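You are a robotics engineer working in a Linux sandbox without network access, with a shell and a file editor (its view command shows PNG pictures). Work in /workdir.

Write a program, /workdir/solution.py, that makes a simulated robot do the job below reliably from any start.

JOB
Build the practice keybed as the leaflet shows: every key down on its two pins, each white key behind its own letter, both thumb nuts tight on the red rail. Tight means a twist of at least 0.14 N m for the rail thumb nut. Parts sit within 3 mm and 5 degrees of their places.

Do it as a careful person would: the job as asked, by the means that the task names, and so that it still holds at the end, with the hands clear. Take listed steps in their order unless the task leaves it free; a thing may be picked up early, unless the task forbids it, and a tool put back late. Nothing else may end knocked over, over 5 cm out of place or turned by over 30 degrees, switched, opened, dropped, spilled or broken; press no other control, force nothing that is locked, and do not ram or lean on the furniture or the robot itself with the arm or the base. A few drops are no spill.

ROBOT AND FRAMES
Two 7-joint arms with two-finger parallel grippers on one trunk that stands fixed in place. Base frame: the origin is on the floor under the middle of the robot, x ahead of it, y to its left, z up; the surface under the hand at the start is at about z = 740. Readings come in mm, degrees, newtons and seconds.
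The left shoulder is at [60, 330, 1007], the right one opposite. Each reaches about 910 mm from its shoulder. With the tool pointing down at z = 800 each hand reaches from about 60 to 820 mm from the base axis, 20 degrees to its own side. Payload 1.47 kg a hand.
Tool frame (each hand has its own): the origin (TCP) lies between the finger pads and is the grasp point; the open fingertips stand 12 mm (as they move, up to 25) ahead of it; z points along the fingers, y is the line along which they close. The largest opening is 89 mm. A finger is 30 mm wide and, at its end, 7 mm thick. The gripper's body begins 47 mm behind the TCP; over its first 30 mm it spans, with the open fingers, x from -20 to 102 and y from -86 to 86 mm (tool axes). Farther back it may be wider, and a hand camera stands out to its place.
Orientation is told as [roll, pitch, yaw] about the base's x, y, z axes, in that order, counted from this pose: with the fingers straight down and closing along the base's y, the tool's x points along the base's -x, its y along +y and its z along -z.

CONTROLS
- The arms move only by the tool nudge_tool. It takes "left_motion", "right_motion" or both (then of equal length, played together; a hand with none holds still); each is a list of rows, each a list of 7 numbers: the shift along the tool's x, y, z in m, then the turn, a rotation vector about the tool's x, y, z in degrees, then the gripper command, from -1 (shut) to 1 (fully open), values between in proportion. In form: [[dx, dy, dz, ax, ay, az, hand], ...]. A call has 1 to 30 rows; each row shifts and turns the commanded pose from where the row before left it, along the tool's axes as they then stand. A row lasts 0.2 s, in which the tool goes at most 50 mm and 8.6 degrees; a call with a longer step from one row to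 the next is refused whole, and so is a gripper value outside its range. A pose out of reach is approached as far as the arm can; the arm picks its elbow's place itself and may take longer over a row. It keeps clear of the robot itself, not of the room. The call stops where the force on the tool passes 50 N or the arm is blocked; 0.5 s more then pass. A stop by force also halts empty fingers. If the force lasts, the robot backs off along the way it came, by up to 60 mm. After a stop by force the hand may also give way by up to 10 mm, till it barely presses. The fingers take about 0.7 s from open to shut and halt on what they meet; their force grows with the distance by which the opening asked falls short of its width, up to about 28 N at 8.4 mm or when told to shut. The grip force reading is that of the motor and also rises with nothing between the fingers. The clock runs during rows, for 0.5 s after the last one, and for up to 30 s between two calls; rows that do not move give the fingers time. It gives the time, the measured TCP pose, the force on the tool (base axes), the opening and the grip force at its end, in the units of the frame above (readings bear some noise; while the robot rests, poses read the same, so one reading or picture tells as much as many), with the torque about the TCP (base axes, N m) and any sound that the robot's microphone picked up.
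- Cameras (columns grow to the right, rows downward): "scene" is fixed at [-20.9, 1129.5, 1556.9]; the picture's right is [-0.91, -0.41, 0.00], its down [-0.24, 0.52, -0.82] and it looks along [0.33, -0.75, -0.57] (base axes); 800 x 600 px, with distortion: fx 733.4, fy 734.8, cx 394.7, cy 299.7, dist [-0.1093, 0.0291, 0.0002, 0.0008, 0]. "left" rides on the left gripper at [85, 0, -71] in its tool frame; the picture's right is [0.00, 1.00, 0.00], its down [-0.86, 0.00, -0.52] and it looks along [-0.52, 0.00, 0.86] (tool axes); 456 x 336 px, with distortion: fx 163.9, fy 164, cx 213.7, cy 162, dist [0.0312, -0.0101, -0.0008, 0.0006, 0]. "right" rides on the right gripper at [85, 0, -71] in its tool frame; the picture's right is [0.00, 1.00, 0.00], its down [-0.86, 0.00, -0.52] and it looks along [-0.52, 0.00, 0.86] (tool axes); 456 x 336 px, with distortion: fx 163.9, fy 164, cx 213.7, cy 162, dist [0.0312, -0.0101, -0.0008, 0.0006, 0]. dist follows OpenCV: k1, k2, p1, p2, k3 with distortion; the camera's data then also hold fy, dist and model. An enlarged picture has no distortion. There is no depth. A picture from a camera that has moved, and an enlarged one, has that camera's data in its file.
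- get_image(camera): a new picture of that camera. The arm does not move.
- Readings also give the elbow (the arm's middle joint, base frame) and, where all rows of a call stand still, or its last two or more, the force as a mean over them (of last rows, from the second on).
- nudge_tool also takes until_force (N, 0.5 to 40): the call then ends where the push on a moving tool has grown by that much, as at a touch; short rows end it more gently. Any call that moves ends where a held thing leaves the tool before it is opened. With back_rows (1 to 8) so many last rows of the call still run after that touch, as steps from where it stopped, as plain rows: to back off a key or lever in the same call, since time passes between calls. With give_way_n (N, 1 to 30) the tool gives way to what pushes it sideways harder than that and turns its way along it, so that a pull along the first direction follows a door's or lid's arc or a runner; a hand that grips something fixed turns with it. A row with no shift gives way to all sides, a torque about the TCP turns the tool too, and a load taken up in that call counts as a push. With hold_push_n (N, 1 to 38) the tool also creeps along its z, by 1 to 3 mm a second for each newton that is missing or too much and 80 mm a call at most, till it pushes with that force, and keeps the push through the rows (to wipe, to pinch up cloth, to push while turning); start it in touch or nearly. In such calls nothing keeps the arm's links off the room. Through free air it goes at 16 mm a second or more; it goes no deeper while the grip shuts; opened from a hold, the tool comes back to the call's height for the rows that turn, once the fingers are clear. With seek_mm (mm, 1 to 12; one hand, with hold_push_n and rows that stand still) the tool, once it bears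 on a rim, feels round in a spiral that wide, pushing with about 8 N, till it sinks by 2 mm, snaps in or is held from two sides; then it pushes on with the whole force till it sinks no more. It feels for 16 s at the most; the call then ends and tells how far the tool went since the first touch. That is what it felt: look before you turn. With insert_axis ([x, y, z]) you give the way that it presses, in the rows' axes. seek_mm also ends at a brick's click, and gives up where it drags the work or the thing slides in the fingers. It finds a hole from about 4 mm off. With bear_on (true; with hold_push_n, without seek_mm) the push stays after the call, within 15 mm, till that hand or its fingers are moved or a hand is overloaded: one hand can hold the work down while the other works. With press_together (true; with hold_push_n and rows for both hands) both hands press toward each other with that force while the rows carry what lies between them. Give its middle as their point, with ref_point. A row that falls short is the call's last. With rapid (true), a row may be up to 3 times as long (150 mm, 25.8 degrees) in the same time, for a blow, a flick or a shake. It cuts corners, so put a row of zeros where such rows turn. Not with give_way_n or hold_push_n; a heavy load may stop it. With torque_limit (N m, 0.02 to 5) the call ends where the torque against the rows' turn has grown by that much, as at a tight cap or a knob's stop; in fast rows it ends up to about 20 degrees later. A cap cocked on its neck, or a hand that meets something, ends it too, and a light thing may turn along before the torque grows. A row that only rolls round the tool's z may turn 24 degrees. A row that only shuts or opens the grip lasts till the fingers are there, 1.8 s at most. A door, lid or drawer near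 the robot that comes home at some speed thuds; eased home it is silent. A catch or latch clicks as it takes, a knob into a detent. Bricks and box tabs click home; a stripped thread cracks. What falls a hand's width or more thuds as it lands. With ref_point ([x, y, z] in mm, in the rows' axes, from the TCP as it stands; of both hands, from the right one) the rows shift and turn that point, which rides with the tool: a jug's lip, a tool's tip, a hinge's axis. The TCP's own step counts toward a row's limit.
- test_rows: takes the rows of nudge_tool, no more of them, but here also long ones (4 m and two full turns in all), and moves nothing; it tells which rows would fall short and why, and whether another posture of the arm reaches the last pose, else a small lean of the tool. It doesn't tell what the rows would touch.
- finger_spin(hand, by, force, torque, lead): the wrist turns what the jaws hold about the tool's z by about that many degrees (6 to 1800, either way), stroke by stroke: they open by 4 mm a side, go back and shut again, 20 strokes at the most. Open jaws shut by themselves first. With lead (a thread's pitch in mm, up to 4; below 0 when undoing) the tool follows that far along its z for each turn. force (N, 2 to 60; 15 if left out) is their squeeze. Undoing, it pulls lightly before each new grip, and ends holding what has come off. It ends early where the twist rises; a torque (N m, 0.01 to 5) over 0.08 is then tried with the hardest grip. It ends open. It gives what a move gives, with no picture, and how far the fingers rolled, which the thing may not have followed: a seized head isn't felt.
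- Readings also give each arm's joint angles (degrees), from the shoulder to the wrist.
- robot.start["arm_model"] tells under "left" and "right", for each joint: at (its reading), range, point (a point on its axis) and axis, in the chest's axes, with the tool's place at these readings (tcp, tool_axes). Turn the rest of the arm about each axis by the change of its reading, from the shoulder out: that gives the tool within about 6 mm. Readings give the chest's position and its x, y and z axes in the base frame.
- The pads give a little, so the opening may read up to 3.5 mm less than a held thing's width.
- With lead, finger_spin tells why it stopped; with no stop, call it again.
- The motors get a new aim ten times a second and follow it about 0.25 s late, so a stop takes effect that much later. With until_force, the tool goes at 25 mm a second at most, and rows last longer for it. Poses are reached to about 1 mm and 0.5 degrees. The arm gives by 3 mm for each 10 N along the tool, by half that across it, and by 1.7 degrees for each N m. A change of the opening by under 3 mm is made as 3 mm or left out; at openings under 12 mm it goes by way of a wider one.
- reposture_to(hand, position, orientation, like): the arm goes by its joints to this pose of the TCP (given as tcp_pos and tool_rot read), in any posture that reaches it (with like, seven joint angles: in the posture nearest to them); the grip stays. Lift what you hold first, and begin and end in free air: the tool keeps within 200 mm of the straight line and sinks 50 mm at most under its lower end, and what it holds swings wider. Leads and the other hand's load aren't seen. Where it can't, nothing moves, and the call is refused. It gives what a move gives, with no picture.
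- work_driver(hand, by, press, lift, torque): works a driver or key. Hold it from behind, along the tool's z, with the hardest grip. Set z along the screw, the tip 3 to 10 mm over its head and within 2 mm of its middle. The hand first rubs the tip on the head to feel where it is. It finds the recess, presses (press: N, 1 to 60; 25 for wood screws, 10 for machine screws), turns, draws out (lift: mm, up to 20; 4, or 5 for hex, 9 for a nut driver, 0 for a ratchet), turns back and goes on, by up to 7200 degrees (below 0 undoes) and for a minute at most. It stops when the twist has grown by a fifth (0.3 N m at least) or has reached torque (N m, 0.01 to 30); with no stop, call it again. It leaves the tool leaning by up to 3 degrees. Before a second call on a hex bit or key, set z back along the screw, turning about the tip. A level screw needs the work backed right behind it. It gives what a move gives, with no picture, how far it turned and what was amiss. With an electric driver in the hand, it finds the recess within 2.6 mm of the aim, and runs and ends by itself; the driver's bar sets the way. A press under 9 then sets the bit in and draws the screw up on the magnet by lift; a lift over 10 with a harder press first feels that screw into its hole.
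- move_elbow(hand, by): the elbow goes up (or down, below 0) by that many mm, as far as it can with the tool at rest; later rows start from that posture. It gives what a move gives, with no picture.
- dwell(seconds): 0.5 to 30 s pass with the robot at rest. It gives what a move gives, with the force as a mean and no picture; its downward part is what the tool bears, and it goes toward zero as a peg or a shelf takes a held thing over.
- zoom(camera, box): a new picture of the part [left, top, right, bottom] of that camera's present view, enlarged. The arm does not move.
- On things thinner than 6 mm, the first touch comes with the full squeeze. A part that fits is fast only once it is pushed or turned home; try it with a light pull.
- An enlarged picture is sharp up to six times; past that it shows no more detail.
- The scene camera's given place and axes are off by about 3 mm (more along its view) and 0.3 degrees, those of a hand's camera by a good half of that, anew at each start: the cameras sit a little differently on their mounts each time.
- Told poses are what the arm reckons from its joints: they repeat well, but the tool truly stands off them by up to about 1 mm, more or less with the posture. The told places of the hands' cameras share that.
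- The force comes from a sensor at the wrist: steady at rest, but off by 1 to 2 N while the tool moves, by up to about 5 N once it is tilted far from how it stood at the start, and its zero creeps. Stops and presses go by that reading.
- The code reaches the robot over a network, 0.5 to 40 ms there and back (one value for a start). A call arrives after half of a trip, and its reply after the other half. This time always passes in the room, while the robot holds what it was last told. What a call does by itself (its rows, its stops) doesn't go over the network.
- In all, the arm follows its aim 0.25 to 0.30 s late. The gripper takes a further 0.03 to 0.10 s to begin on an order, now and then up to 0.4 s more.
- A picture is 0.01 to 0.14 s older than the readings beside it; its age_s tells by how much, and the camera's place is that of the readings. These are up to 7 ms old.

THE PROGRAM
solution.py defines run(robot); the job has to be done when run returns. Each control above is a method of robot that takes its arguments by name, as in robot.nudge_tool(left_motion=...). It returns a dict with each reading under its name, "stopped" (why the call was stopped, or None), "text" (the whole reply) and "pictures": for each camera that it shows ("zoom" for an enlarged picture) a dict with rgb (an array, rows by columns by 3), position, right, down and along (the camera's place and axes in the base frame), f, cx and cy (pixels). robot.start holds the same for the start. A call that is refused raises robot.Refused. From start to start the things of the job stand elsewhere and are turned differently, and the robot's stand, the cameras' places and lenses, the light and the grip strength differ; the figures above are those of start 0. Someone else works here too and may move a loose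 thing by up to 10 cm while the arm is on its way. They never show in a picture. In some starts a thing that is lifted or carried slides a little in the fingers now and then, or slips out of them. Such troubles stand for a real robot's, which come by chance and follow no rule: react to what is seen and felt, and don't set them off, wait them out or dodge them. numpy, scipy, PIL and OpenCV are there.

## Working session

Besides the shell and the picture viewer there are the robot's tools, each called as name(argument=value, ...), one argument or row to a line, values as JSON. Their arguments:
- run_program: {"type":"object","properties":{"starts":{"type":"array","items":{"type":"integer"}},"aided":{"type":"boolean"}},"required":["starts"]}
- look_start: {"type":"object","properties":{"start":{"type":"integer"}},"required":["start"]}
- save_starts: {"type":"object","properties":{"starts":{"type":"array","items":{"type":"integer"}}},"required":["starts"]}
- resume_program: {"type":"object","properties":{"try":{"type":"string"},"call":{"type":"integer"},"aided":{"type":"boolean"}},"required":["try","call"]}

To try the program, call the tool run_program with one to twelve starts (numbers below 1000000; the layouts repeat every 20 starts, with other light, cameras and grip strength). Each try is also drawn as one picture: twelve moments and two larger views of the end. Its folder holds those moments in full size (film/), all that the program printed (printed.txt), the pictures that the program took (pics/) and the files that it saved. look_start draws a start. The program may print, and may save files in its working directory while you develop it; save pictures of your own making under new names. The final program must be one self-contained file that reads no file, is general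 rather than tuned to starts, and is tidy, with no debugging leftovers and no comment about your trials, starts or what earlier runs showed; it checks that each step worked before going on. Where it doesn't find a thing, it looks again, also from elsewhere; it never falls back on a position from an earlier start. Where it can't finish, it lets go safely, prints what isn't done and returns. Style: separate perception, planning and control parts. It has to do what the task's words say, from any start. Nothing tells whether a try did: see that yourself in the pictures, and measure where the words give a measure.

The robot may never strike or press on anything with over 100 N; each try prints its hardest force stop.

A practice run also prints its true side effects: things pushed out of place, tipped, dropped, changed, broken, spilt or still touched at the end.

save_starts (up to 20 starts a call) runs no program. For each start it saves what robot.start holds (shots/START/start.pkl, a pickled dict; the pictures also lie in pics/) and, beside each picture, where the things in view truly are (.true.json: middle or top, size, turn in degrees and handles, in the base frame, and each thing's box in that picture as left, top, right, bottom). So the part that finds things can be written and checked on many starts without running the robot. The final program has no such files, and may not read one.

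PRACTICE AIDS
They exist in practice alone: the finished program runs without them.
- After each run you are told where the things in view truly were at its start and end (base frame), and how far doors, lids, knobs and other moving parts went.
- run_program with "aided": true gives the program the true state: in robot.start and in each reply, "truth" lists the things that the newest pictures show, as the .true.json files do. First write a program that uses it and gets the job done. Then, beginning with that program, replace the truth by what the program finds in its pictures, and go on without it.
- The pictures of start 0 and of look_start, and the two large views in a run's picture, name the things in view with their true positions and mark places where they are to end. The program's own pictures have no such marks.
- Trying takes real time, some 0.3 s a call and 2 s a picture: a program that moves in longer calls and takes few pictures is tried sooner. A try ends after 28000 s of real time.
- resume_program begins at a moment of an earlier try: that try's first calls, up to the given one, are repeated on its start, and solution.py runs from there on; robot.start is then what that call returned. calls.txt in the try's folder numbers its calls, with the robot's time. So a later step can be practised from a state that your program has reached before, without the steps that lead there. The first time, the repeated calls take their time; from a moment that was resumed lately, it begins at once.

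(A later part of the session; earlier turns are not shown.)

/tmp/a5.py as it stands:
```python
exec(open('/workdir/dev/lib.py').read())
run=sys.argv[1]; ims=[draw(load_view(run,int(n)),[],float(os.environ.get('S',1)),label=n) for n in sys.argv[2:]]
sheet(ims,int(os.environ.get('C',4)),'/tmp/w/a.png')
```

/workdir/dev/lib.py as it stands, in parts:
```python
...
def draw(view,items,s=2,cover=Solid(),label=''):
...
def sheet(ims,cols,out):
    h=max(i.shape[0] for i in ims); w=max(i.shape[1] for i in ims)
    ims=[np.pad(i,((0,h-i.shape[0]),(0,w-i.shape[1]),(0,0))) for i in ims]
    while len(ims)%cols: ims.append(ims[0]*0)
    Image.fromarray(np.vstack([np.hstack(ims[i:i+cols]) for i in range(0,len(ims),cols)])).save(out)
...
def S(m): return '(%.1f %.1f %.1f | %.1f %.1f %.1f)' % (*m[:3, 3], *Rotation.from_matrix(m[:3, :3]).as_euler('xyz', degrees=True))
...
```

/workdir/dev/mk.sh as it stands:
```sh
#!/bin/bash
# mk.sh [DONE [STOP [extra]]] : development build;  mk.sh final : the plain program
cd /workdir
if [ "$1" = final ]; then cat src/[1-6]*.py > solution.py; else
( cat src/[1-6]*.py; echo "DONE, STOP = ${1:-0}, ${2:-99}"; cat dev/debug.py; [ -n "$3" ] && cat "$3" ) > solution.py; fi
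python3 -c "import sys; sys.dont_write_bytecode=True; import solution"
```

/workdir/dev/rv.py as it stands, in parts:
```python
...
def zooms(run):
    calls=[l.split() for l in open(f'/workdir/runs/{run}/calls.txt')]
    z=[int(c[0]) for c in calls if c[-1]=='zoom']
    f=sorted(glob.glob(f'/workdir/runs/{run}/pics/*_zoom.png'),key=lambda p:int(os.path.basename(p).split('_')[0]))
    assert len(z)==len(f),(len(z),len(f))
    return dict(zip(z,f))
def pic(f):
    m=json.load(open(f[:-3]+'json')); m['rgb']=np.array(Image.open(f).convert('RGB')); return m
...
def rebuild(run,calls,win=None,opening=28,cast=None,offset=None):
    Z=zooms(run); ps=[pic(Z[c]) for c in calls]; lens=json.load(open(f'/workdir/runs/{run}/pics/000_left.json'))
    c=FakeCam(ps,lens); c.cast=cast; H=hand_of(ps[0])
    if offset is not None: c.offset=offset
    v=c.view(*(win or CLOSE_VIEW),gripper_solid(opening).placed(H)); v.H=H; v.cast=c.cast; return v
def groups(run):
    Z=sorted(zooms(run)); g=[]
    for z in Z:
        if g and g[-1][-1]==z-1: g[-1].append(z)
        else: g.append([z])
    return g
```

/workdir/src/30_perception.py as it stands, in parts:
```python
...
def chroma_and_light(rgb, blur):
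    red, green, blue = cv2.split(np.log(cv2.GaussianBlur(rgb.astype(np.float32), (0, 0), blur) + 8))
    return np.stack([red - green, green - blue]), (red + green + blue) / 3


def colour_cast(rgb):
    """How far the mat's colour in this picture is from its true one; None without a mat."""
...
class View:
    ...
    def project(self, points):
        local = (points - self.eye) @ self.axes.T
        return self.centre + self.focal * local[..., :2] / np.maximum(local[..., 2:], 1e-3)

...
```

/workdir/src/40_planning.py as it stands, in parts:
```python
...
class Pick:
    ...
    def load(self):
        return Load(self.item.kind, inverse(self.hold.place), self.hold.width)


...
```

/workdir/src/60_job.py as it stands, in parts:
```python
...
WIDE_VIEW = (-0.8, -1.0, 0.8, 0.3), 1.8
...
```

```bash
cd /workdir && for s in 40 51 53 54; do d=runs/035_start$s; echo "== $d"; ls -la --time-style=full-iso $d | cut -c24-; ls $d/v | wc -l; tail -n 4 $d/log.txt | cut -c1-200; done
```

```text
== runs/035_start40

nt  4096 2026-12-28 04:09:14.994098468 +0000 .
nt  4096 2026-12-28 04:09:06.178098164 +0000 ..
nt 36864 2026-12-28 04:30:37.671583653 +0000 .link
nt 19818 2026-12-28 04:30:37.666142674 +0000 log.txt
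nt 16384 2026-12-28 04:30:23.779147105 +0000 pics
nt     0 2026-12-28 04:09:06.322098169 +0000 printed.txt
nt 96455 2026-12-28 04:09:04.818460821 +0000 solution.py
nt  4096 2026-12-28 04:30:23.854142198 +0000 v
168
 602.1  v84 held 0.85 (483.3 183.3 828.8 | 0.2 0.0 0.0) diff (-0.3 0.1 -0.1 | -0.0 0.0 -0.0)
 602.1  v84 frame True (413.6 75.2 750.6 | 0.2 -0.1 -0.1) q0.76 s0.35
 605.0  settled in 2 [-0.21  0.3  -0.77 -0.06  0.14  0.1 ]
 606.7  probe left 1.8 (482.1 184.0 848.9 | 0.3 0.1 0.0) [-0.4, 0.0, 0.6] #518
== runs/035_start51

nt  4096 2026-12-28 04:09:15.854098498 +0000 .
nt  4096 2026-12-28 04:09:06.178098164 +0000 ..
nt 32768 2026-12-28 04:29:53.176272656 +0000 .link
nt 18967 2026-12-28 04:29:50.586141052 +0000 log.txt
nt 16384 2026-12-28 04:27:01.024531708 +0000 pics
nt     0 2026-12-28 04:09:07.542098211 +0000 printed.txt
nt 96455 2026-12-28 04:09:05.972702102 +0000 solution.py
nt  4096 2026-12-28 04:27:01.106135211 +0000 v
160
 558.3  v80 frame True (513.7 124.4 752.5 | 0.1 0.0 0.2) q0.83 s0.36
 558.3  settled in 0 [ 0.02 -0.2  -0.8  -0.16 -0.11 -0.19]
 560.7  probe left 2.1 (582.2 233.1 850.7 | -0.1 -0.1 0.1) [-1.9, 0.3, -0.5] #502
 629.9   #503 finger_spin ['fingers rolled: 1100.0', 'strokes: 7']
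== runs/035_start53

nt  4096 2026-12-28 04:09:15.634098490 +0000 .
nt  4096 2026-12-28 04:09:06.178098164 +0000 ..
nt 32768 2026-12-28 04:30:34.576127053 +0000 .link
nt 19237 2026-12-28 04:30:31.982142478 +0000 log.txt
nt 16384 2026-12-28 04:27:42.360890335 +0000 pics
nt     0 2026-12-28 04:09:07.382792357 +0000 printed.txt
nt 96455 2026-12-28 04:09:05.894799528 +0000 solution.py
nt  4096 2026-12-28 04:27:42.454136636 +0000 v
160
 553.1  v80 frame True (413.2 24.0 751.5 | -0.1 0.0 -0.1) q0.80 s0.35
 557.7  settled in 4 [-0.04  0.37  0.42 -0.2  -0.35  0.27]
 559.5  probe left 0.0 (482.2 132.9 848.7 | -0.3 -0.3 0.2) [-0.6, -0.9, 2.6] #499
 621.5   #500 finger_spin ['fingers rolled: 1200.0', 'strokes: 7']
== runs/035_start54

nt  4096 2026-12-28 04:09:16.050098504 +0000 .
nt  4096 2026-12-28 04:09:06.178098164 +0000 ..
nt 36864 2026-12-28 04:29:47.682349599 +0000 .link
nt 19967 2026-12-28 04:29:47.678140952 +0000 log.txt
nt 12288 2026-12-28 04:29:33.549900690 +0000 pics
nt    54 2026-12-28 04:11:09.066102399 +0000 printed.txt
nt 96455 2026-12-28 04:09:06.210186569 +0000 solution.py
nt  4096 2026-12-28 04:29:33.642140468 +0000 v
168
 594.4  v84 held 0.86 (597.0 283.7 828.7 | 0.3 0.3 2.5) diff (-0.2 -0.1 -0.1 | -0.0 0.0 0.0)
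 594.4  v84 frame True (533.1 172.1 750.8 | 0.1 -0.0 2.6) q0.72 s0.36
 598.5  settled in 3 [ 0.42  0.23 -0.02  0.18  0.32 -0.07]
 600.4  probe left 2.4 (595.8 283.6 849.4 | 0.4 0.3 2.5) [0.0, 0.1, 0.2] #532
```

```bash
cd /workdir && for s in 40 51 53 54; do d=runs/035_start$s; echo "== $d"; cat $d/printed.txt; grep -A5 FORCED $d/log.txt | grep -v "frame True\|^--\|==\|test_rows" | grep "FORCED\|probe\|PRESS\|seated" | cut -c1-130 | grep -v FORCED; grep MISHAP $d/log.txt; done | head -120
```

```text
== runs/035_start40
 111.4  probe left 12.6 (423.7 134.5 817.6 | 0.1 0.0 0.2) [0.1, 0.0, 0.8] #87
 114.2  PRESS felt (423.6 133.8 774.6 | -0.1 -0.1 0.1)
 114.2  v15 seated 0.95 (0.1 -0.1 0.1 | 0.0 0.0 -0.1) d0.3
 165.4  probe left 12.7 (425.6 86.6 817.9 | -0.1 0.2 -0.1) [0.3, 0.1, 0.5] #140
 168.2  PRESS felt (424.3 86.8 774.9 | -0.1 -0.0 0.0)
 168.2  v24 seated 0.94 (0.8 -0.2 -0.0 | -0.0 0.1 -0.1) d0.9
 274.4  probe left 12.5 (425.2 -9.0 819.1 | 0.1 0.3 0.0) [-0.1, 0.3, 0.2] #239
 277.1  PRESS felt (424.5 -8.4 776.1 | -0.0 0.3 -0.2)
 277.1  v41 seated 0.84 (0.5 -0.3 -0.1 | 0.0 0.0 -0.2) d0.7
 308.4  probe left 13.1 (449.3 146.8 830.0 | 0.0 0.3 -0.1) [-0.1, 0.3, 0.3] #271
 310.9  PRESS felt (448.3 147.2 776.3 | -0.1 0.0 1.0)
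 310.9  v46 seated 0.69 (0.4 -0.8 0.1 | 0.0 -0.0 1.1) d1.7
 428.9  probe left 13.0 (446.6 23.5 829.7 | -0.1 0.2 -0.0) [0.2, 0.4, 0.0] #386
 431.5  PRESS felt (446.4 23.6 776.0 | 0.1 0.2 0.7)
 431.5  v63 seated 0.68 (-0.6 -0.7 -0.0 | 0.1 -0.0 0.6) d1.4
 469.3  probe left 11.7 (424.3 183.7 826.6 | -0.1 -0.1 -0.0) [0.3, 0.3, 0.8] #418
 472.0  PRESS felt (424.3 183.8 767.6 | 0.1 -0.0 0.1)
 472.0  v68 seated 0.96 (-0.3 -0.3 0.5 | 0.0 -0.1 -0.0) d0.7
 532.5  probe left 13.0 (482.0 75.8 839.7 | -0.2 0.1 90.0) [0.0, 0.3, 0.3] #471
 535.3  PRESS felt (481.2 75.4 802.7 | -0.0 -0.0 89.8)
 535.3  v77 seated 0.96 (0.3 0.3 -0.3 | -0.0 0.0 -0.0) d0.5
== runs/035_start51
 112.4  probe left 12.5 (523.3 182.9 818.6 | 0.0 0.0 -0.4) [-0.6, -0.2, 0.5] #89
 115.0  PRESS felt (523.8 182.6 775.6 | -0.2 0.1 -0.2)
 115.0  v15 seated 0.96 (0.4 -0.4 -0.2 | 0.0 0.2 -0.2) d0.9
 174.4  probe left 12.5 (524.6 135.3 818.8 | -0.1 0.0 -0.4) [-0.5, -0.1, 0.9] #150
 177.2  PRESS felt (524.0 135.8 775.8 | -0.3 0.4 0.4)
 177.2  v24 seated 0.94 (0.7 -0.1 0.3 | 0.0 0.1 0.4) d1.1
 295.2  probe left 12.7 (523.4 41.7 818.9 | 0.0 0.1 -0.2) [-0.5, 0.2, 0.6] #264
 298.2  PRESS felt (523.5 41.9 775.9 | -0.1 0.2 -0.0)
 298.2  v41 seated 0.90 (0.8 0.0 -0.2 | -0.0 0.2 -0.0) d0.9
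 327.2  probe left 12.7 (548.0 197.1 829.7 | 0.2 0.0 0.0) [-0.7, -0.1, 0.6] #294
 329.8  PRESS felt (547.4 197.5 776.0 | -0.2 0.1 -0.2)
 329.8  v46 seated 0.88 (-0.1 -0.0 0.2 | -0.0 -0.0 -0.3) d0.4
 431.2  probe left 12.8 (546.7 71.8 829.6 | 0.1 -0.2 -0.1) [-0.3, -0.2, 1.1] #391
 433.8  PRESS felt (547.0 73.1 775.9 | -0.0 0.1 0.7)
 433.8  v63 seated 0.81 (-0.5 -0.8 0.1 | 0.0 0.0 0.7) d1.5
 468.0  probe left 12.4 (523.2 232.9 827.9 | 0.0 0.2 0.0) [-1.0, -0.3, 0.5] #422
 470.8  PRESS felt (522.5 233.0 768.9 | -0.1 0.1 0.1)
 470.8  v68 seated 0.99 (0.0 -0.2 0.4 | 0.0 -0.1 0.1) d0.5
 538.0  probe left 12.9 (581.1 126.0 840.2 | 0.0 -0.2 89.7) [-0.7, 0.3, 0.3] #481
 540.5  PRESS felt (580.6 125.3 803.2 | 0.0 -0.0 89.7)
 540.5  v77 seated 1.00 (0.2 -0.2 -0.1 | 0.0 -0.0 -0.2) d0.5
== runs/035_start53
  97.7  probe left 12.9 (423.7 83.6 818.0 | -0.1 0.0 -0.1) [0.3, -0.3, 0.0] #80
 100.2  PRESS felt (423.3 82.9 775.0 | -0.2 0.1 0.1)
 100.2  v15 seated 0.99 (-0.1 0.2 -0.1 | -0.0 0.1 0.1) d0.4
 149.4  probe left 12.9 (424.1 36.5 818.1 | 0.4 0.0 -0.1) [0.4, -0.1, 0.3] #132
 152.1  PRESS felt (424.1 35.5 775.1 | -0.3 0.1 0.1)
 152.1  v24 seated 0.98 (0.6 -0.3 -0.2 | 0.0 0.1 -0.0) d0.8
 263.8  probe left 12.5 (424.5 -58.3 817.9 | -0.1 0.0 0.0) [0.1, -0.4, 0.2] #237
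 266.4  PRESS felt (423.8 -58.2 774.9 | -0.3 0.3 0.2)
 266.4  v41 seated 0.96 (0.6 -0.1 -0.3 | 0.0 0.1 0.1) d0.7
 296.9  probe left 12.8 (447.8 96.2 828.8 | -0.1 0.2 0.1) [0.1, -0.2, 0.2] #269
 299.4  PRESS felt (447.9 96.0 775.1 | -0.2 0.1 1.1)
 299.4  v46 seated 0.81 (0.5 -0.9 0.2 | 0.0 -0.0 0.8) d1.7
 411.8  probe left 12.7 (448.6 -25.3 829.7 | -0.1 0.1 0.1) [0.0, 0.0, 0.2] #374
 414.4  PRESS felt (448.6 -25.2 776.0 | -0.1 0.3 -0.0)
 414.4  v63 seated 0.87 (0.1 0.1 0.2 | 0.0 -0.0 -0.0) d0.3
 458.2  probe left 10.8 (423.8 132.3 826.9 | -0.2 0.3 -0.0) [0.0, -0.1, 0.7] #412
 461.1  PRESS felt (422.0 131.7 767.9 | 0.0 1.5 -0.0)
 461.1  v68 seated 0.94 (0.6 -0.2 0.2 | 0.0 -0.1 0.2) d0.8
 526.9  probe left 12.7 (482.8 27.9 838.6 | 0.3 -0.1 89.9) [-0.2, 0.1, 0.2] #471
 529.5  PRESS felt (482.5 27.7 801.6 | 0.2 -0.1 89.8)
 529.5  v77 seated 0.98 (-0.1 -0.5 -0.1 | 0.0 -0.1 -0.1) d0.8
== runs/035_start54
low C key: the fingers met something at the low C key
 115.9  probe left 12.4 (541.5 231.2 818.3 | 0.1 -0.1 3.0) [-0.1, -0.2, 0.4] #99
 118.5  PRESS felt (540.7 231.1 775.3 | -0.1 0.0 2.8)
 118.5  v17 seated 0.98 (0.8 -0.3 0.3 | 0.0 0.1 0.1) d1.0
 186.8  probe left 12.3 (544.0 183.3 818.4 | 0.1 0.1 2.7) [-0.4, -0.5, 0.5] #159
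 189.5  PRESS felt (543.2 184.2 775.4 | 0.0 0.0 2.6)
 189.5  v26 seated 0.94 (0.7 -0.3 0.1 | -0.0 0.1 -0.0) d0.9
 302.2  probe left 12.1 (546.7 89.6 817.2 | 0.1 -0.1 2.4) [0.0, -0.3, 0.7] #268
 305.2  PRESS felt (547.0 89.4 774.2 | 0.1 0.1 2.4)
 305.2  v43 seated 0.93 (0.7 -0.0 -0.4 | 0.0 0.1 -0.2) d0.9
 334.9  probe left 13.3 (563.8 245.3 828.4 | 0.1 -0.2 2.7) [-0.3, -0.5, 0.4] #298
 337.4  PRESS felt (563.4 245.7 774.7 | 0.1 0.0 2.9)
 337.4  v48 seated 0.79 (-0.2 -0.2 0.0 | 0.0 -0.0 -0.0) d0.3
 447.1  probe left 13.5 (569.3 122.0 828.4 | 0.3 0.1 2.5) [-0.1, 0.0, 0.7] #401
 449.6  PRESS felt (569.1 122.3 774.7 | 0.7 -0.5 3.4)
 449.6  v65 seated 0.80 (-0.6 -0.7 -0.1 | 0.0 -0.0 0.7) d1.5
 485.8  probe left 11.1 (538.0 279.0 826.2 | -0.1 0.0 2.7) [0.0, -0.4, 0.4] #431
 488.6  PRESS felt (537.6 279.3 767.2 | 0.2 -0.1 2.5)
 488.6  v70 seated 0.90 (0.0 -1.0 0.1 | 0.1 0.0 0.3) d1.4
 558.9  probe left 12.6 (600.3 177.3 839.3 | -0.0 0.2 92.8) [-0.2, 0.0, 1.1] #493
 561.4  PRESS felt (600.6 177.5 802.3 | 0.1 -0.1 92.8)
 561.4  v79 seated 1.00 (0.2 -0.1 -0.2 | -0.0 -0.0 -0.0) d0.3
  52.7 MISHAP the fingers met something at the low C key #38
```

```bash
cd /workdir && grep -v "frame True\|settled\|test_rows" runs/035_start54/log.txt | sed -n 1,30p | cut -c1-260; S=1.0 C=3 python3 /tmp/a5.py 035_start54 7 8 9
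```

```text
   0.8 calib left True [ 0.19  0.7  -0.12]
   1.9 calib right True [0.75 1.06 0.92]
   9.7  v4 parts False sharp 0.62 (690.6 337.0 751.3 | 0.0 0.0 -78.1) missing ['low C key', 'D key', 'B key', 'high C key', 'sharp', 'cheek block', 'thumb nut']
  20.7  v5 parts False sharp 0.62 (690.6 337.0 751.3 | 0.0 0.0 -78.1) missing ['D key', 'high C key', 'sharp', 'cheek block', 'thumb nut']
  35.1  v6 parts False  missing []
  35.1 leaflet (212.6 0.6 126.5 | 0.1 27.4 0.5) q0.92 s0.33
  35.1 == low C key  (call 30, real 97)
  46.9  pick left direct (415.3 401.2 781.3 | -0.0 0.0 -1.4) open 31
  49.6  v7 item True 0.99 (418.4 395.4 751.1 | 0.0 0.2 -1.4) from (419.2 396.4 751.3 | -0.0 0.0 -1.4)
  52.7  probe left 12.9 (415.0 400.3 794.0 | 0.0 0.4 -1.5) [-0.3, -0.1, 0.8] #38
  52.7 MISHAP the fingers met something at the low C key #38
  55.0  v8 item True 0.95 (421.5 339.7 751.3 | -0.0 0.0 2.5) from (422.2 340.3 751.6 | 0.1 0.0 2.8)
  55.0  v8 item True 0.96 (413.9 506.9 751.3 | 0.0 0.0 3.7) from (414.1 508.2 751.3 | 0.0 -0.0 3.5)
  55.0  v8 item True 0.96 (416.7 451.1 751.2 | 0.0 0.0 4.6) from (416.9 452.2 751.3 | 0.0 -0.0 4.6)
  55.0  v8 parts False low C key 0.98 (410.9 367.3 751.3 | -0.0 0.0 4.3) missing []
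  55.0 == low C key  (call 44, real 125)
  55.0  pick left direct (406.6 371.7 786.8 | -0.0 0.0 4.3) open 25
  59.8  v9 item True 0.99 (410.5 367.5 751.3 | 0.0 0.2 4.4) from (410.9 367.3 751.3 | -0.0 0.0 4.3)
  63.8  probe left 0.6 (406.4 372.5 786.8 | 0.3 -0.1 4.7) [0.0, 0.2, 0.1] #51
  64.7  grasp 12.7 of 12.9 [0.2, 0.1, 0.3] #52
  68.8  v10 held 0.86 (540.2 254.0 832.5 | -0.1 0.1 2.5) diff (0.6 -0.1 0.2 | -0.0 0.1 -0.2)
  71.1  v11 held 0.90 (538.0 253.8 803.9 | -0.1 0.3 2.5) diff (0.0 -0.0 -0.1 | 0.0 0.1 -0.0)
  77.8  probe left 0.0 (533.8 258.9 810.4 | -0.1 0.0 2.6) [0.3, -0.4, 0.4] #64
  80.3  v12 seated 0.99 (0.0 0.1 0.1 | 0.0 0.1 -0.1) d0.4
  80.3 == D key  (call 68, real 168)
  83.4  pick left direct (440.7 -175.7 781.2 | -0.0 0.0 3.8) open 31
  87.4  v13 item True 0.97 (446.8 -174.9 752.1 | 0.0 -0.0 3.7) from (444.7 -175.5 751.2 | -0.0 0.0 3.8)
  91.2  probe left 0.0 (442.3 -174.5 781.9 | 0.0 0.0 4.1) [0.0, -0.1, 0.1] #77
  92.3  grasp 12.7 of 12.9 [0.0, -0.2, 0.4] #78
  97.6  v14 held 0.86 (540.5 230.1 833.4 | 0.1 -0.1 2.5) diff (0.3 0.1 0.1 | -0.1 0.0 -0.1)
```

View /tmp/w/a.png

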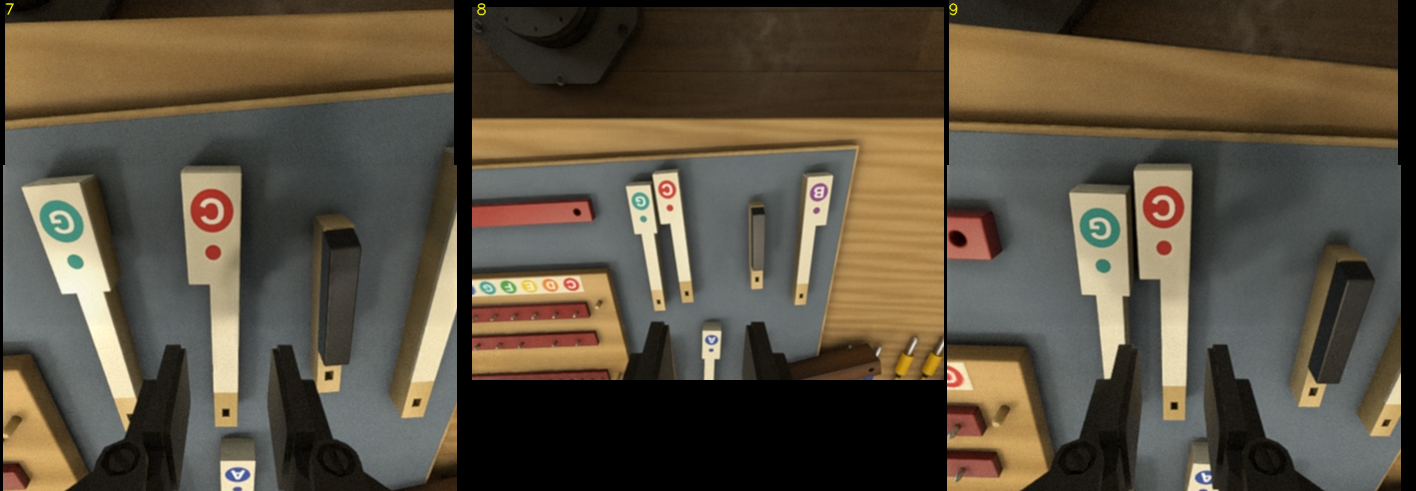

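```bash
cd /workdir && dev/mk.sh final && tail -n 14 solution.py && wc -l solution.py && awk 'length>110' solution.py | wc -l && cp -r src /tmp/src_036 && md5sum solution.py
```

```text
            except (Mishap, self.robot.Refused) as trouble:
                print(f"The {hand.side} hand is not parked: {trouble}")


def run(robot):
    builder = Builder(robot)
    try:
        builder.build()
    except (Mishap, robot.Refused) as trouble:
        print(f"Stopped: {trouble}")
    finally:
        builder.finish()
        undone = [step.name for step in STEPS if step not in builder.scene.built]
        print("Not done: " + ", ".join(undone) if undone else "The keybed is built.")
1979 solution.py
0
2e1a9c51a9e50758d66429ad167a0312  solution.py
```

run_program(
  starts=[55,56,59,60],
)

```text
start 55: the program ran to its end; ended at 5448 s after 1108 calls; force stops 0; side effects: none; picture: runs/036_start55/film.png
truly, at the start (base frame, mm): key frame middle [476.0, 230.0, 788.0], turned -90.0 degrees; low c piano key middle [371.0, 459.0, 761.0], turned -94.0 degrees; d piano key middle [375.0, -113.0, 761.0], turned -89.0 degrees; e piano key middle [374.0, 55.0, 761.0], turned -93.0 degrees; f piano key middle [547.0, 0.0, 761.0], turned -86.0 degrees; g piano key middle [372.0, 403.0, 761.0], turned -90.0 degrees; a piano key middle [544.0, 460.0, 761.0], turned -94.0 degrees; b piano key middle [371.0, 571.0, 761.0], turned -89.0 degrees; high c piano key middle [374.0, -57.0, 761.0], turned -91.0 degrees; sharp piano key middle [545.0, 404.0, 766.0], turned -89.0 degrees; sharp piano key middle [371.0, 515.0, 766.0], turned -88.0 degrees; sharp piano key middle [544.0, 516.0, 766.0], turned -91.0 degrees; sharp piano key middle [374.0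, -1.0, 766.0], turned -90.0 degrees; sharp piano key middle [547.0, 56.0, 766.0], turned -89.0 degrees; cheek block middle [526.0, 595.0, 769.0], turned 89.0 degrees; cheek block middle [547.0, -112.0, 769.0], turned -90.0 degrees
truly, at the end (base frame, mm): key frame middle [476.0, 230.0, 788.0], turned -90.0 degrees; low c piano key middle [371.0, 459.0, 761.0], turned -94.0 degrees; d piano key middle [375.0, -113.0, 761.0], turned -89.0 degrees; e piano key middle [374.0, 55.0, 761.0], turned -93.0 degrees; f piano key middle [547.0, 0.0, 761.0], turned -86.0 degrees; g piano key middle [372.0, 403.0, 761.0], turned -90.0 degrees; a piano key middle [544.0, 460.0, 761.0], turned -94.0 degrees; b piano key middle [371.0, 571.0, 761.0], turned -89.0 degrees; high c piano key middle [374.0, -57.0, 761.0], turned -91.0 degrees; sharp piano key middle [545.0, 404.0, 766.0], turned -89.0 degrees; sharp piano key middle [371.0, 515.0, 766.0], turned -88.0 degrees; sharp piano key middle [544.0, 516.0, 766.0], turned -91.0 degrees; sharp piano key middle [374.0, -1.0, 766.0], turned -90.0 degrees; sharp piano key middle [547.0, 56.0, 766.0], turned -89.0 degrees; cheek block middle [526.0, 595.0, 769.0], turned 89.0 degrees; cheek block middle [547.0, -112.0, 769.0], turned -90.0 degrees
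low C key: no hand gets at the low C key
low C key: the low C key is not to be seen
low C key: no hand gets at the low C key
low C key: no hand gets at the low C key
low C key: no hand gets at the low C key
low C key: no hand gets at the low C key
low C key: no hand gets at the low C key
low C key: no hand gets at the low C key
low C key: no hand gets at the low C key
low C key: no hand gets at the low C key
low C key: the low C key is not to be seen
low C key: no hand gets at the low C key
low C key: no hand gets at the low C key
low C key: the low C key is not to be seen
low C key: the low C key is not to be seen
low C key: no hand gets at the low C key
Stopped: the low C key could not be fitted
Not done: low C key, D key, E key, F key, G key, A key, B key, high C key, C sharp, D sharp, F sharp, G sharp, A sharp, left cheek block, right cheek block, rail, left thumb nut, right thumb nut

start 56: the program ran to its end; ended at 983 s after 528 calls; force stops 0; side effects: none; picture: runs/036_start56/film.png
truly, at the start (base frame, mm): key frame middle [460.0, 184.0, 788.0], turned -90.0 degrees; low c piano key middle [356.0, 414.0, 761.0], turned -94.0 degrees; d piano key middle [350.0, -182.0, 761.0], turned 126.0 degrees; e piano key middle [357.0, 10.0, 761.0], turned -93.0 degrees; f piano key middle [530.0, -46.0, 761.0], turned -86.0 degrees; g piano key middle [356.0, 358.0, 761.0], turned -90.0 degrees; a piano key middle [529.0, 414.0, 761.0], turned -94.0 degrees; b piano key middle [356.0, 526.0, 761.0], turned -89.0 degrees; high c piano key middle [357.0, -102.0, 761.0], turned -91.0 degrees; sharp piano key middle [529.0, 358.0, 766.0], turned -89.0 degrees; sharp piano key middle [356.0, 470.0, 766.0], turned -88.0 degrees;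 sharp piano key middle [529.0, 470.0, 766.0], turned -91.0 degrees; sharp piano key middle [357.0, -46.0, 766.0], turned -90.0 degrees; sharp piano key middle [530.0, 10.0, 766.0], turned -89.0 degrees; cheek block middle [563.0, 521.0, 769.0], turned 95.0 degrees; cheek block middle [593.0, -194.0, 769.0], turned -107.0 degrees
truly, at the end (base frame, mm): key frame middle [461.0, 184.0, 788.0], turned -89.0 degrees; low c piano key middle [470.0, 266.0, 785.0], turned -89.0 degrees; d piano key middle [470.0, 242.0, 785.0], turned -90.0 degrees; e piano key middle [471.0, 219.0, 785.0], turned -89.0 degrees; f piano key middle [471.0, 196.0, 785.0], turned -90.0 degrees; g piano key middle [471.0, 172.0, 785.0], turned -90.0 degrees; a piano key middle [471.0, 149.0, 785.0], turned -90.0 degrees; b piano key middle [472.0, 125.0, 785.0], turned -89.0 degrees; high c piano key middle [472.0, 102.0, 785.0], turned -89.0 degrees; sharp piano key middle [495.0, 257.0, 790.0], turned -89.0 degrees; sharp piano key middle [495.0, 134.0, 790.0], turned -90.0 degrees; sharp piano key middle [495.0, 187.0, 790.0], turned -90.0 degrees; sharp piano key middle [495.0, 160.0, 790.0], turned -90.0 degrees; sharp piano key middle [494.0, 229.0, 790.0], turned -89.0 degrees; cheek block middle [470.0, 292.0, 786.0], turned 90.0 degrees; cheek block middle [472.0, 75.0, 786.0], turned -89.0 degrees
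G key: the G key is no longer where it was
The keybed is built.

start 59: the program ran to its end; ended at 919 s after 529 calls; force stops 0; side effects: none; picture: runs/036_start59/film.png
truly, at the start (base frame, mm): key frame middle [515.0, 48.0, 788.0], turned -84.0 degrees; low c piano key middle [436.0, 290.0, 761.0], turned -91.0 degrees; d piano key middle [464.0, -281.0, 761.0], turned -86.0 degrees; e piano key middle [456.0, -113.0, 761.0], turned -90.0 degrees; f piano key middle [632.0, -161.0, 761.0], turned -83.0 degrees; g piano key middle [439.0, 234.0, 761.0], turned -87.0 degrees; a piano key middle [609.0, 299.0, 761.0], turned -91.0 degrees; b piano key middle [431.0, 402.0, 761.0], turned -86.0 degrees; high c piano key middle [446.0, -219.0, 761.0], turned -98.0 degrees; sharp piano key middle [594.0, 226.0, 766.0], turned -96.0 degrees; sharp piano key middle [434.0, 346.0, 766.0], turned -85.0 degrees; sharp piano key middle [607.0, 355.0, 766.0], turned -88.0 degrees; sharp piano key middle [459.0, -169.0, 766.0], turned -87.0 degrees; sharp piano key middle [629.0, -105.0, 766.0], turned -86.0 degrees; cheek block middle [664.0, 397.0, 769.0], turned 95.0 degrees; cheek block middle [716.0, -269.0, 769.0], turned -82.0 degrees
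truly, at the end (base frame, mm): key frame middle [516.0, 48.0, 788.0], turned -84.0 degrees; low c piano key middle [517.0, 131.0, 785.0], turned -84.0 degrees; d piano key middle [520.0, 108.0, 785.0], turned -84.0 degrees; e piano key middle [523.0, 85.0, 785.0], turned -84.0 degrees; f piano key middle [525.0, 61.0, 785.0], turned -84.0 degrees; g piano key middle [527.0, 38.0, 785.0], turned -84.0 degrees; a piano key middle [530.0, 14.0, 785.0], turned -84.0 degrees; b piano key middle [532.0, -9.0, 785.0], turned -84.0 degrees; high c piano key middle [535.0, -32.0, 785.0], turned -84.0 degrees; sharp piano key middle [546.0, 96.0, 790.0], turned -84.0 degrees; sharp piano key middle [543.0, 125.0, 790.0], turned -84.0 degrees; sharp piano key middle [550.0, 55.0, 790.0], turned -84.0 degrees; sharp piano key middle [553.0, 28.0, 790.0], turned -84.0 degrees; sharp piano key middle [555.0, 2.0, 790.0], turned -84.0 degrees; cheek block middle [515.0, 158.0, 786.0], turned 96.0 degrees; cheek block middle [537.0, -58.0, 786.0], turned -84.0 degrees
E key: the fingers met something at the E key
The keybed is built.

start 60: the program ran to its end; ended at 871 s after 521 calls; force stops 0; side effects: none; picture: runs/036_start60/film.png
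truly, at the start (base frame, mm): key frame middle [413.0, 75.0, 788.0], turned -90.0 degrees; low c piano key middle [310.0, 305.0, 761.0], turned -94.0 degrees; d piano key middle [310.0, -267.0, 761.0], turned -89.0 degrees; e piano key middle [310.0, -99.0, 761.0], turned -93.0 degrees; f piano key middle [483.0, -155.0, 761.0], turned -86.0 degrees; g piano key middle [310.0, 249.0, 761.0], turned -90.0 degrees; a piano key middle [483.0, 305.0, 761.0], turned -94.0 degrees; b piano key middle [310.0, 417.0, 761.0], turned -89.0 degrees; high c piano key middle [310.0, -211.0, 761.0], turned -91.0 degrees; sharp piano key middle [483.0, 249.0, 766.0], turned -89.0 degrees; sharp piano key middle [310.0, 361.0, 766.0], turned -88.0 degrees; sharp piano key middle [483.0, 361.0, 766.0], turned -91.0 degrees; sharp piano key middle [310.0, -155.0, 766.0], turned -90.0 degrees; sharp piano key middle [483.0, -99.0, 766.0], turned -89.0 degrees; cheek block middle [489.0, 452.0, 769.0], turned 92.0 degrees; cheek block middle [450.0, -309.0, 769.0], turned -3.0 degrees
truly, at the end (base frame, mm): key frame middle [414.0, 75.0, 788.0], turned -90.0 degrees; low c piano key middle [423.0, 158.0, 785.0], turned -90.0 degrees; d piano key middle [423.0, 134.0, 785.0], turned -90.0 degrees; e piano key middle [424.0, 111.0, 785.0], turned -90.0 degrees; f piano key middle [424.0, 87.0, 785.0], turned -90.0 degrees; g piano key middle [424.0, 64.0, 785.0], turned -90.0 degrees; a piano key middle [424.0, 40.0, 785.0], turned -90.0 degrees; b piano key middle [424.0, 17.0, 785.0], turned -90.0 degrees; high c piano key middle [424.0, -7.0, 785.0], turned -90.0 degrees; sharp piano key middle [448.0, 120.0, 790.0], turned -90.0 degrees; sharp piano key middle [448.0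, 25.0, 790.0], turned -90.0 degrees; sharp piano key middle [447.0, 78.0, 790.0], turned -90.0 degrees; sharp piano key middle [448.0, 51.0, 790.0], turned -90.0 degrees; sharp piano key middle [448.0, 148.0, 790.0], turned -90.0 degrees; cheek block middle [423.0, 184.0, 786.0], turned 90.0 degrees; cheek block middle [424.0, -34.0, 786.0], turned 90.0 degrees
high C key: the part slipped out of the fingers
The keybed is built.
```

```bash
cd /workdir && sed -n 1,60p runs/036_start55/calls.txt | cut -c1-220; cat dev/rv.py /tmp/a3.py
```

```text
1 0.8 s nudge_tool
2 0.9 s zoom
3 1.9 s nudge_tool
4 1.9 s zoom
5 5.1 s nudge_tool
6 5.2 s test_rows
7 7.1 s nudge_tool
8 7.2 s zoom
9 7.2 s zoom
10 7.3 s zoom
11 7.4 s zoom
12 9.0 s test_rows
13 10.6 s nudge_tool
14 10.6 s zoom
15 10.7 s zoom
16 10.7 s zoom
17 10.8 s zoom
18 19.9 s test_rows
19 22.2 s nudge_tool
20 22.3 s zoom
21 22.4 s zoom
22 22.4 s zoom
23 22.5 s zoom
24 46.8 s nudge_tool
25 46.8 s test_rows
26 49.8 s nudge_tool
27 49.9 s zoom
28 49.9 s zoom
29 50.0 s zoom
30 50.1 s zoom
31 71.1 s nudge_tool
32 71.2 s test_rows
33 73.3 s nudge_tool
34 73.4 s zoom
35 73.5 s zoom
36 73.5 s zoom
37 73.6 s zoom
38 103.6 s test_rows
39 106.0 s nudge_tool
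40 106.1 s zoom
41 106.1 s zoom
42 106.2 s zoom
43 106.3 s zoom
44 138.1 s nudge_tool
45 138.1 s test_rows
46 141.1 s nudge_tool
47 141.2 s zoom
48 141.2 s zoom
49 141.3 s zoom
50 141.4 s zoom
51 174.4 s nudge_tool
52 174.4 s test_rows
53 177.2 s nudge_tool
54 177.3 s zoom
55 177.4 s zoom
56 177.4 s zoom
57 177.5 s zoom
58 207.5 s test_rows
59 210.3 s nudge_tool
60 210.4 s zoom
exec(open('/workdir/dev/lib.py').read())
import json
def zooms(run):
    calls=[l.split() for l in open(f'/workdir/runs/{run}/calls.txt')]
    z=[int(c[0]) for c in calls if c[-1]=='zoom']
    f=sorted(glob.glob(f'/workdir/runs/{run}/pics/*_zoom.png'),key=lambda p:int(os.path.basename(p).split('_')[0]))
    assert len(z)==len(f),(len(z),len(f))
    return dict(zip(z,f))
def pic(f):
    m=json.load(open(f[:-3]+'json')); m['rgb']=np.array(Image.open(f).convert('RGB')); return m
class FakeCam(Camera):
    def __init__(s,pics,lens):
        s.pics=pics; s.cast=None; s.offset=np.zeros(3); s.size=np.array([456,336.]); s.focal=lens['f']; s.middle=np.array([lens['cx'],lens['cy']])
    def _tiles(s,*a): return s.pics
def hand_of(p):
    # tool axes from the camera's
    R=np.array([p['right'],p['down'],p['along']]); T=np.array([[0,1,0],[-.857,0,-.515],[-.515,0,.857]])
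    U,_,V=np.linalg.svd(R.T@T); Rt=U@V
    H=np.eye(4); H[:3,:3]=Rt@FLIP; H[:3,3]=np.array(p['position'])-Rt@[85,0,-71]; return H
def rebuild(run,calls,win=None,opening=28,cast=None,offset=None):
    Z=zooms(run); ps=[pic(Z[c]) for c in calls]; lens=json.load(open(f'/workdir/runs/{run}/pics/000_left.json'))
    c=FakeCam(ps,lens); c.cast=cast; H=hand_of(ps[0])
    if offset is not None: c.offset=offset
    v=c.view(*(win or CLOSE_VIEW),gripper_solid(opening).placed(H)); v.H=H; v.cast=c.cast; return v
def groups(run):
    Z=sorted(zooms(run)); g=[]
    for z in Z:
        if g and g[-1][-1]==z-1: g[-1].append(z)
        else: g.append([z])
    return g
exec(open('/workdir/dev/rv.py').read())
run=sys.argv[1]; lo=int(sys.argv[2]); hi=int(sys.argv[3])
ims=[]
for g in groups(run):
    if lo<=g[0]<=hi:
        v=rebuild(run,g,win=CLOSE_VIEW if len(g)==2 else WIDE_VIEW); print(g,S(v.H),v.rgb.shape)
        ims.append(draw(v,[],0.8,label=f'{g[0]}'))
sheet(ims,5,'/tmp/w/a.png')
```

View /workdir/runs/036_start55/film.png

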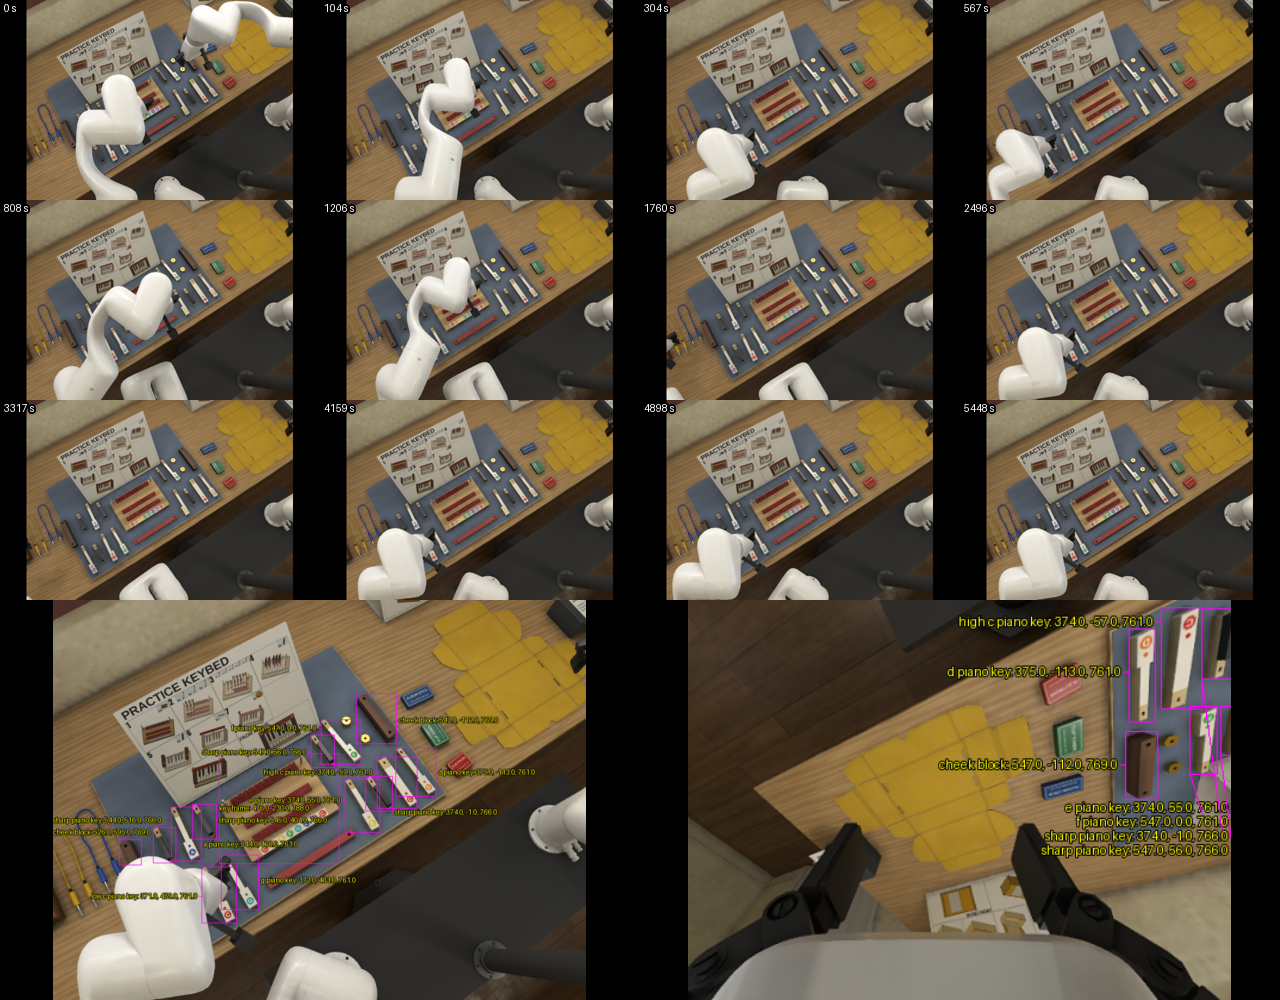

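```bash
cd /workdir && cat > /tmp/b1.py <<'E'
exec(open('/workdir/dev/rv.py').read())
import time
run='036_start55'
G=groups(run); print(G[:10])
Z=zooms(run); lens=json.load(open(f'/workdir/runs/{run}/pics/000_left.json'))
for g in G[:2]:
    p=pic(Z[g[0]]); print('cast of',g,colour_cast(p['rgb']))
ims=[]
for g in G[:6]:
    v=rebuild(run,g,win=WIDE_VIEW if len(g)>2 else ((-0.65, -0.1, 0.65, 0.7), 2.1),opening=88); print(g,S(v.H),v.cast)
    ims.append(draw(v,[],0.8,label=f'{g[0]}'))
sheet(ims,3,'/tmp/w/a.png')
E
python3 /tmp/b1.py
```

```text
[[2], [4], [8, 9, 10, 11], [14, 15, 16, 17], [20, 21, 22, 23], [27, 28, 29, 30], [34, 35, 36, 37], [40, 41, 42, 43], [47, 48, 49, 50], [54, 55, 56, 57]]
cast of [2] [0.05 0.07]
cast of [4] [0.06 0.08]
[2] (344.5 308.3 1109.6 | 0.1 -0.2 0.1) [0.05 0.08]
[4] (462.4 -31.8 1002.5 | -0.1 -0.2 0.1) [0.06 0.08]
[8, 9, 10, 11] (400.1 129.9 1081.2 | 0.1 -0.2 0.1) [0.05 0.08]
[14, 15, 16, 17] (416.0 229.2 991.5 | -0.1 -0.1 -0.0) None
[20, 21, 22, 23] (426.2 510.5 1081.8 | -0.2 -0.1 -0.0) [0.05 0.08]
[27, 28, 29, 30] (427.6 -51.5 1081.5 | -0.2 -0.1 -0.2) [-0.06 -0.1 ]
```

View /tmp/w/a.png

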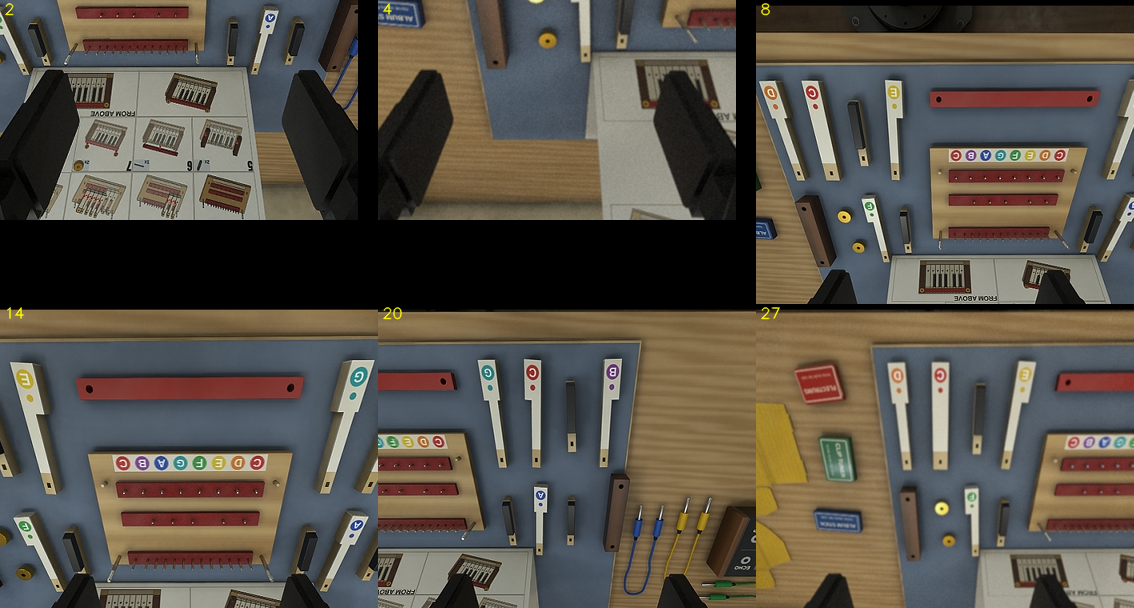

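```bash
cd /workdir && cat > /tmp/b2.py <<'E'
exec(open('/workdir/dev/rv.py').read())
run='036_start55'
G=groups(run)
def med(v,pts):
    px=v.project(np.array(pts,float)); ch,li=chroma_and_light(v.rgb,1.5)
    return [ (np.round(ch[:,int(p[1]),int(p[0])],2).tolist(), round(float(li[int(p[1]),int(p[0])]),2)) for p in px]
v=rebuild(run,G[4],win=WIDE_VIEW,opening=88)
print('mat',med(v,[(330,490,752),(460,440,752),(330,360,752)]))
print('ivory',med(v,[(365,571,770),(365,463,770),(370,403,770)]))
print('board',med(v,[(455,338,769)]))
v=rebuild(run,G[5],win=WIDE_VIEW,opening=88)
print('mat',med(v,[(330,-85,752),(460,30,752)]))
print('ivory',med(v,[(370,-113,770),(365,-57,770)]))
# modes of the chroma in the first wide view of every run
seen={}
for d in sorted(glob.glob('/workdir/runs/0*_start*')):
    s=int(d.split('start')[1])
    if os.path.exists(d+'/pics/000_left.png'): seen[s]=d
for d in sorted(glob.glob('/workdir/shots/*')):
    s=int(os.path.basename(d)); seen.setdefault(s,d)
print(len(seen),sorted(seen))
E
python3 /tmp/b2.py; ls shots/1 shots/1/pics | head -20
```

```text
mat [([-0.12999999523162842, -0.11999999731779099], 4.33), ([-0.14000000059604645, -0.12999999523162842], 4.57), ([-0.12999999523162842, -0.11999999731779099], 4.43)]
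ivory [([-0.009999999776482582, 0.05999999865889549], 5.12), ([-0.0, 0.07999999821186066], 5.23), ([-0.009999999776482582, 0.07000000029802322], 5.23)]
board [([0.14000000059604645, 0.3199999928474426], 4.85)]
mat [([-0.10000000149011612, -0.07999999821186066], 4.52), ([-0.11999999731779099, -0.10999999940395355], 4.69)]
ivory [([0.009999999776482582, 0.10000000149011612], 5.31), ([0.019999999552965164, 0.10000000149011612], 5.33)]
52 [0, 1, 2, 3, 4, 5, 6, 7, 8, 9, 10, 11, 12, 13, 14, 15, 16, 17, 18, 19, 20, 21, 33, 36, 37, 38, 39, 40, 41, 42, 44, 45, 46, 47, 51, 53, 54, 55, 56, 59, 60, 61, 62, 63, 84, 105, 126, 147, 168, 189, 210, 231]
shots/1:
pics
start.pkl

shots/1/pics:
000_left.json
000_left.png
000_left.true.json
000_right.json
000_right.png
000_right.true.json
000_scene.json
000_scene.png
000_scene.true.json
```

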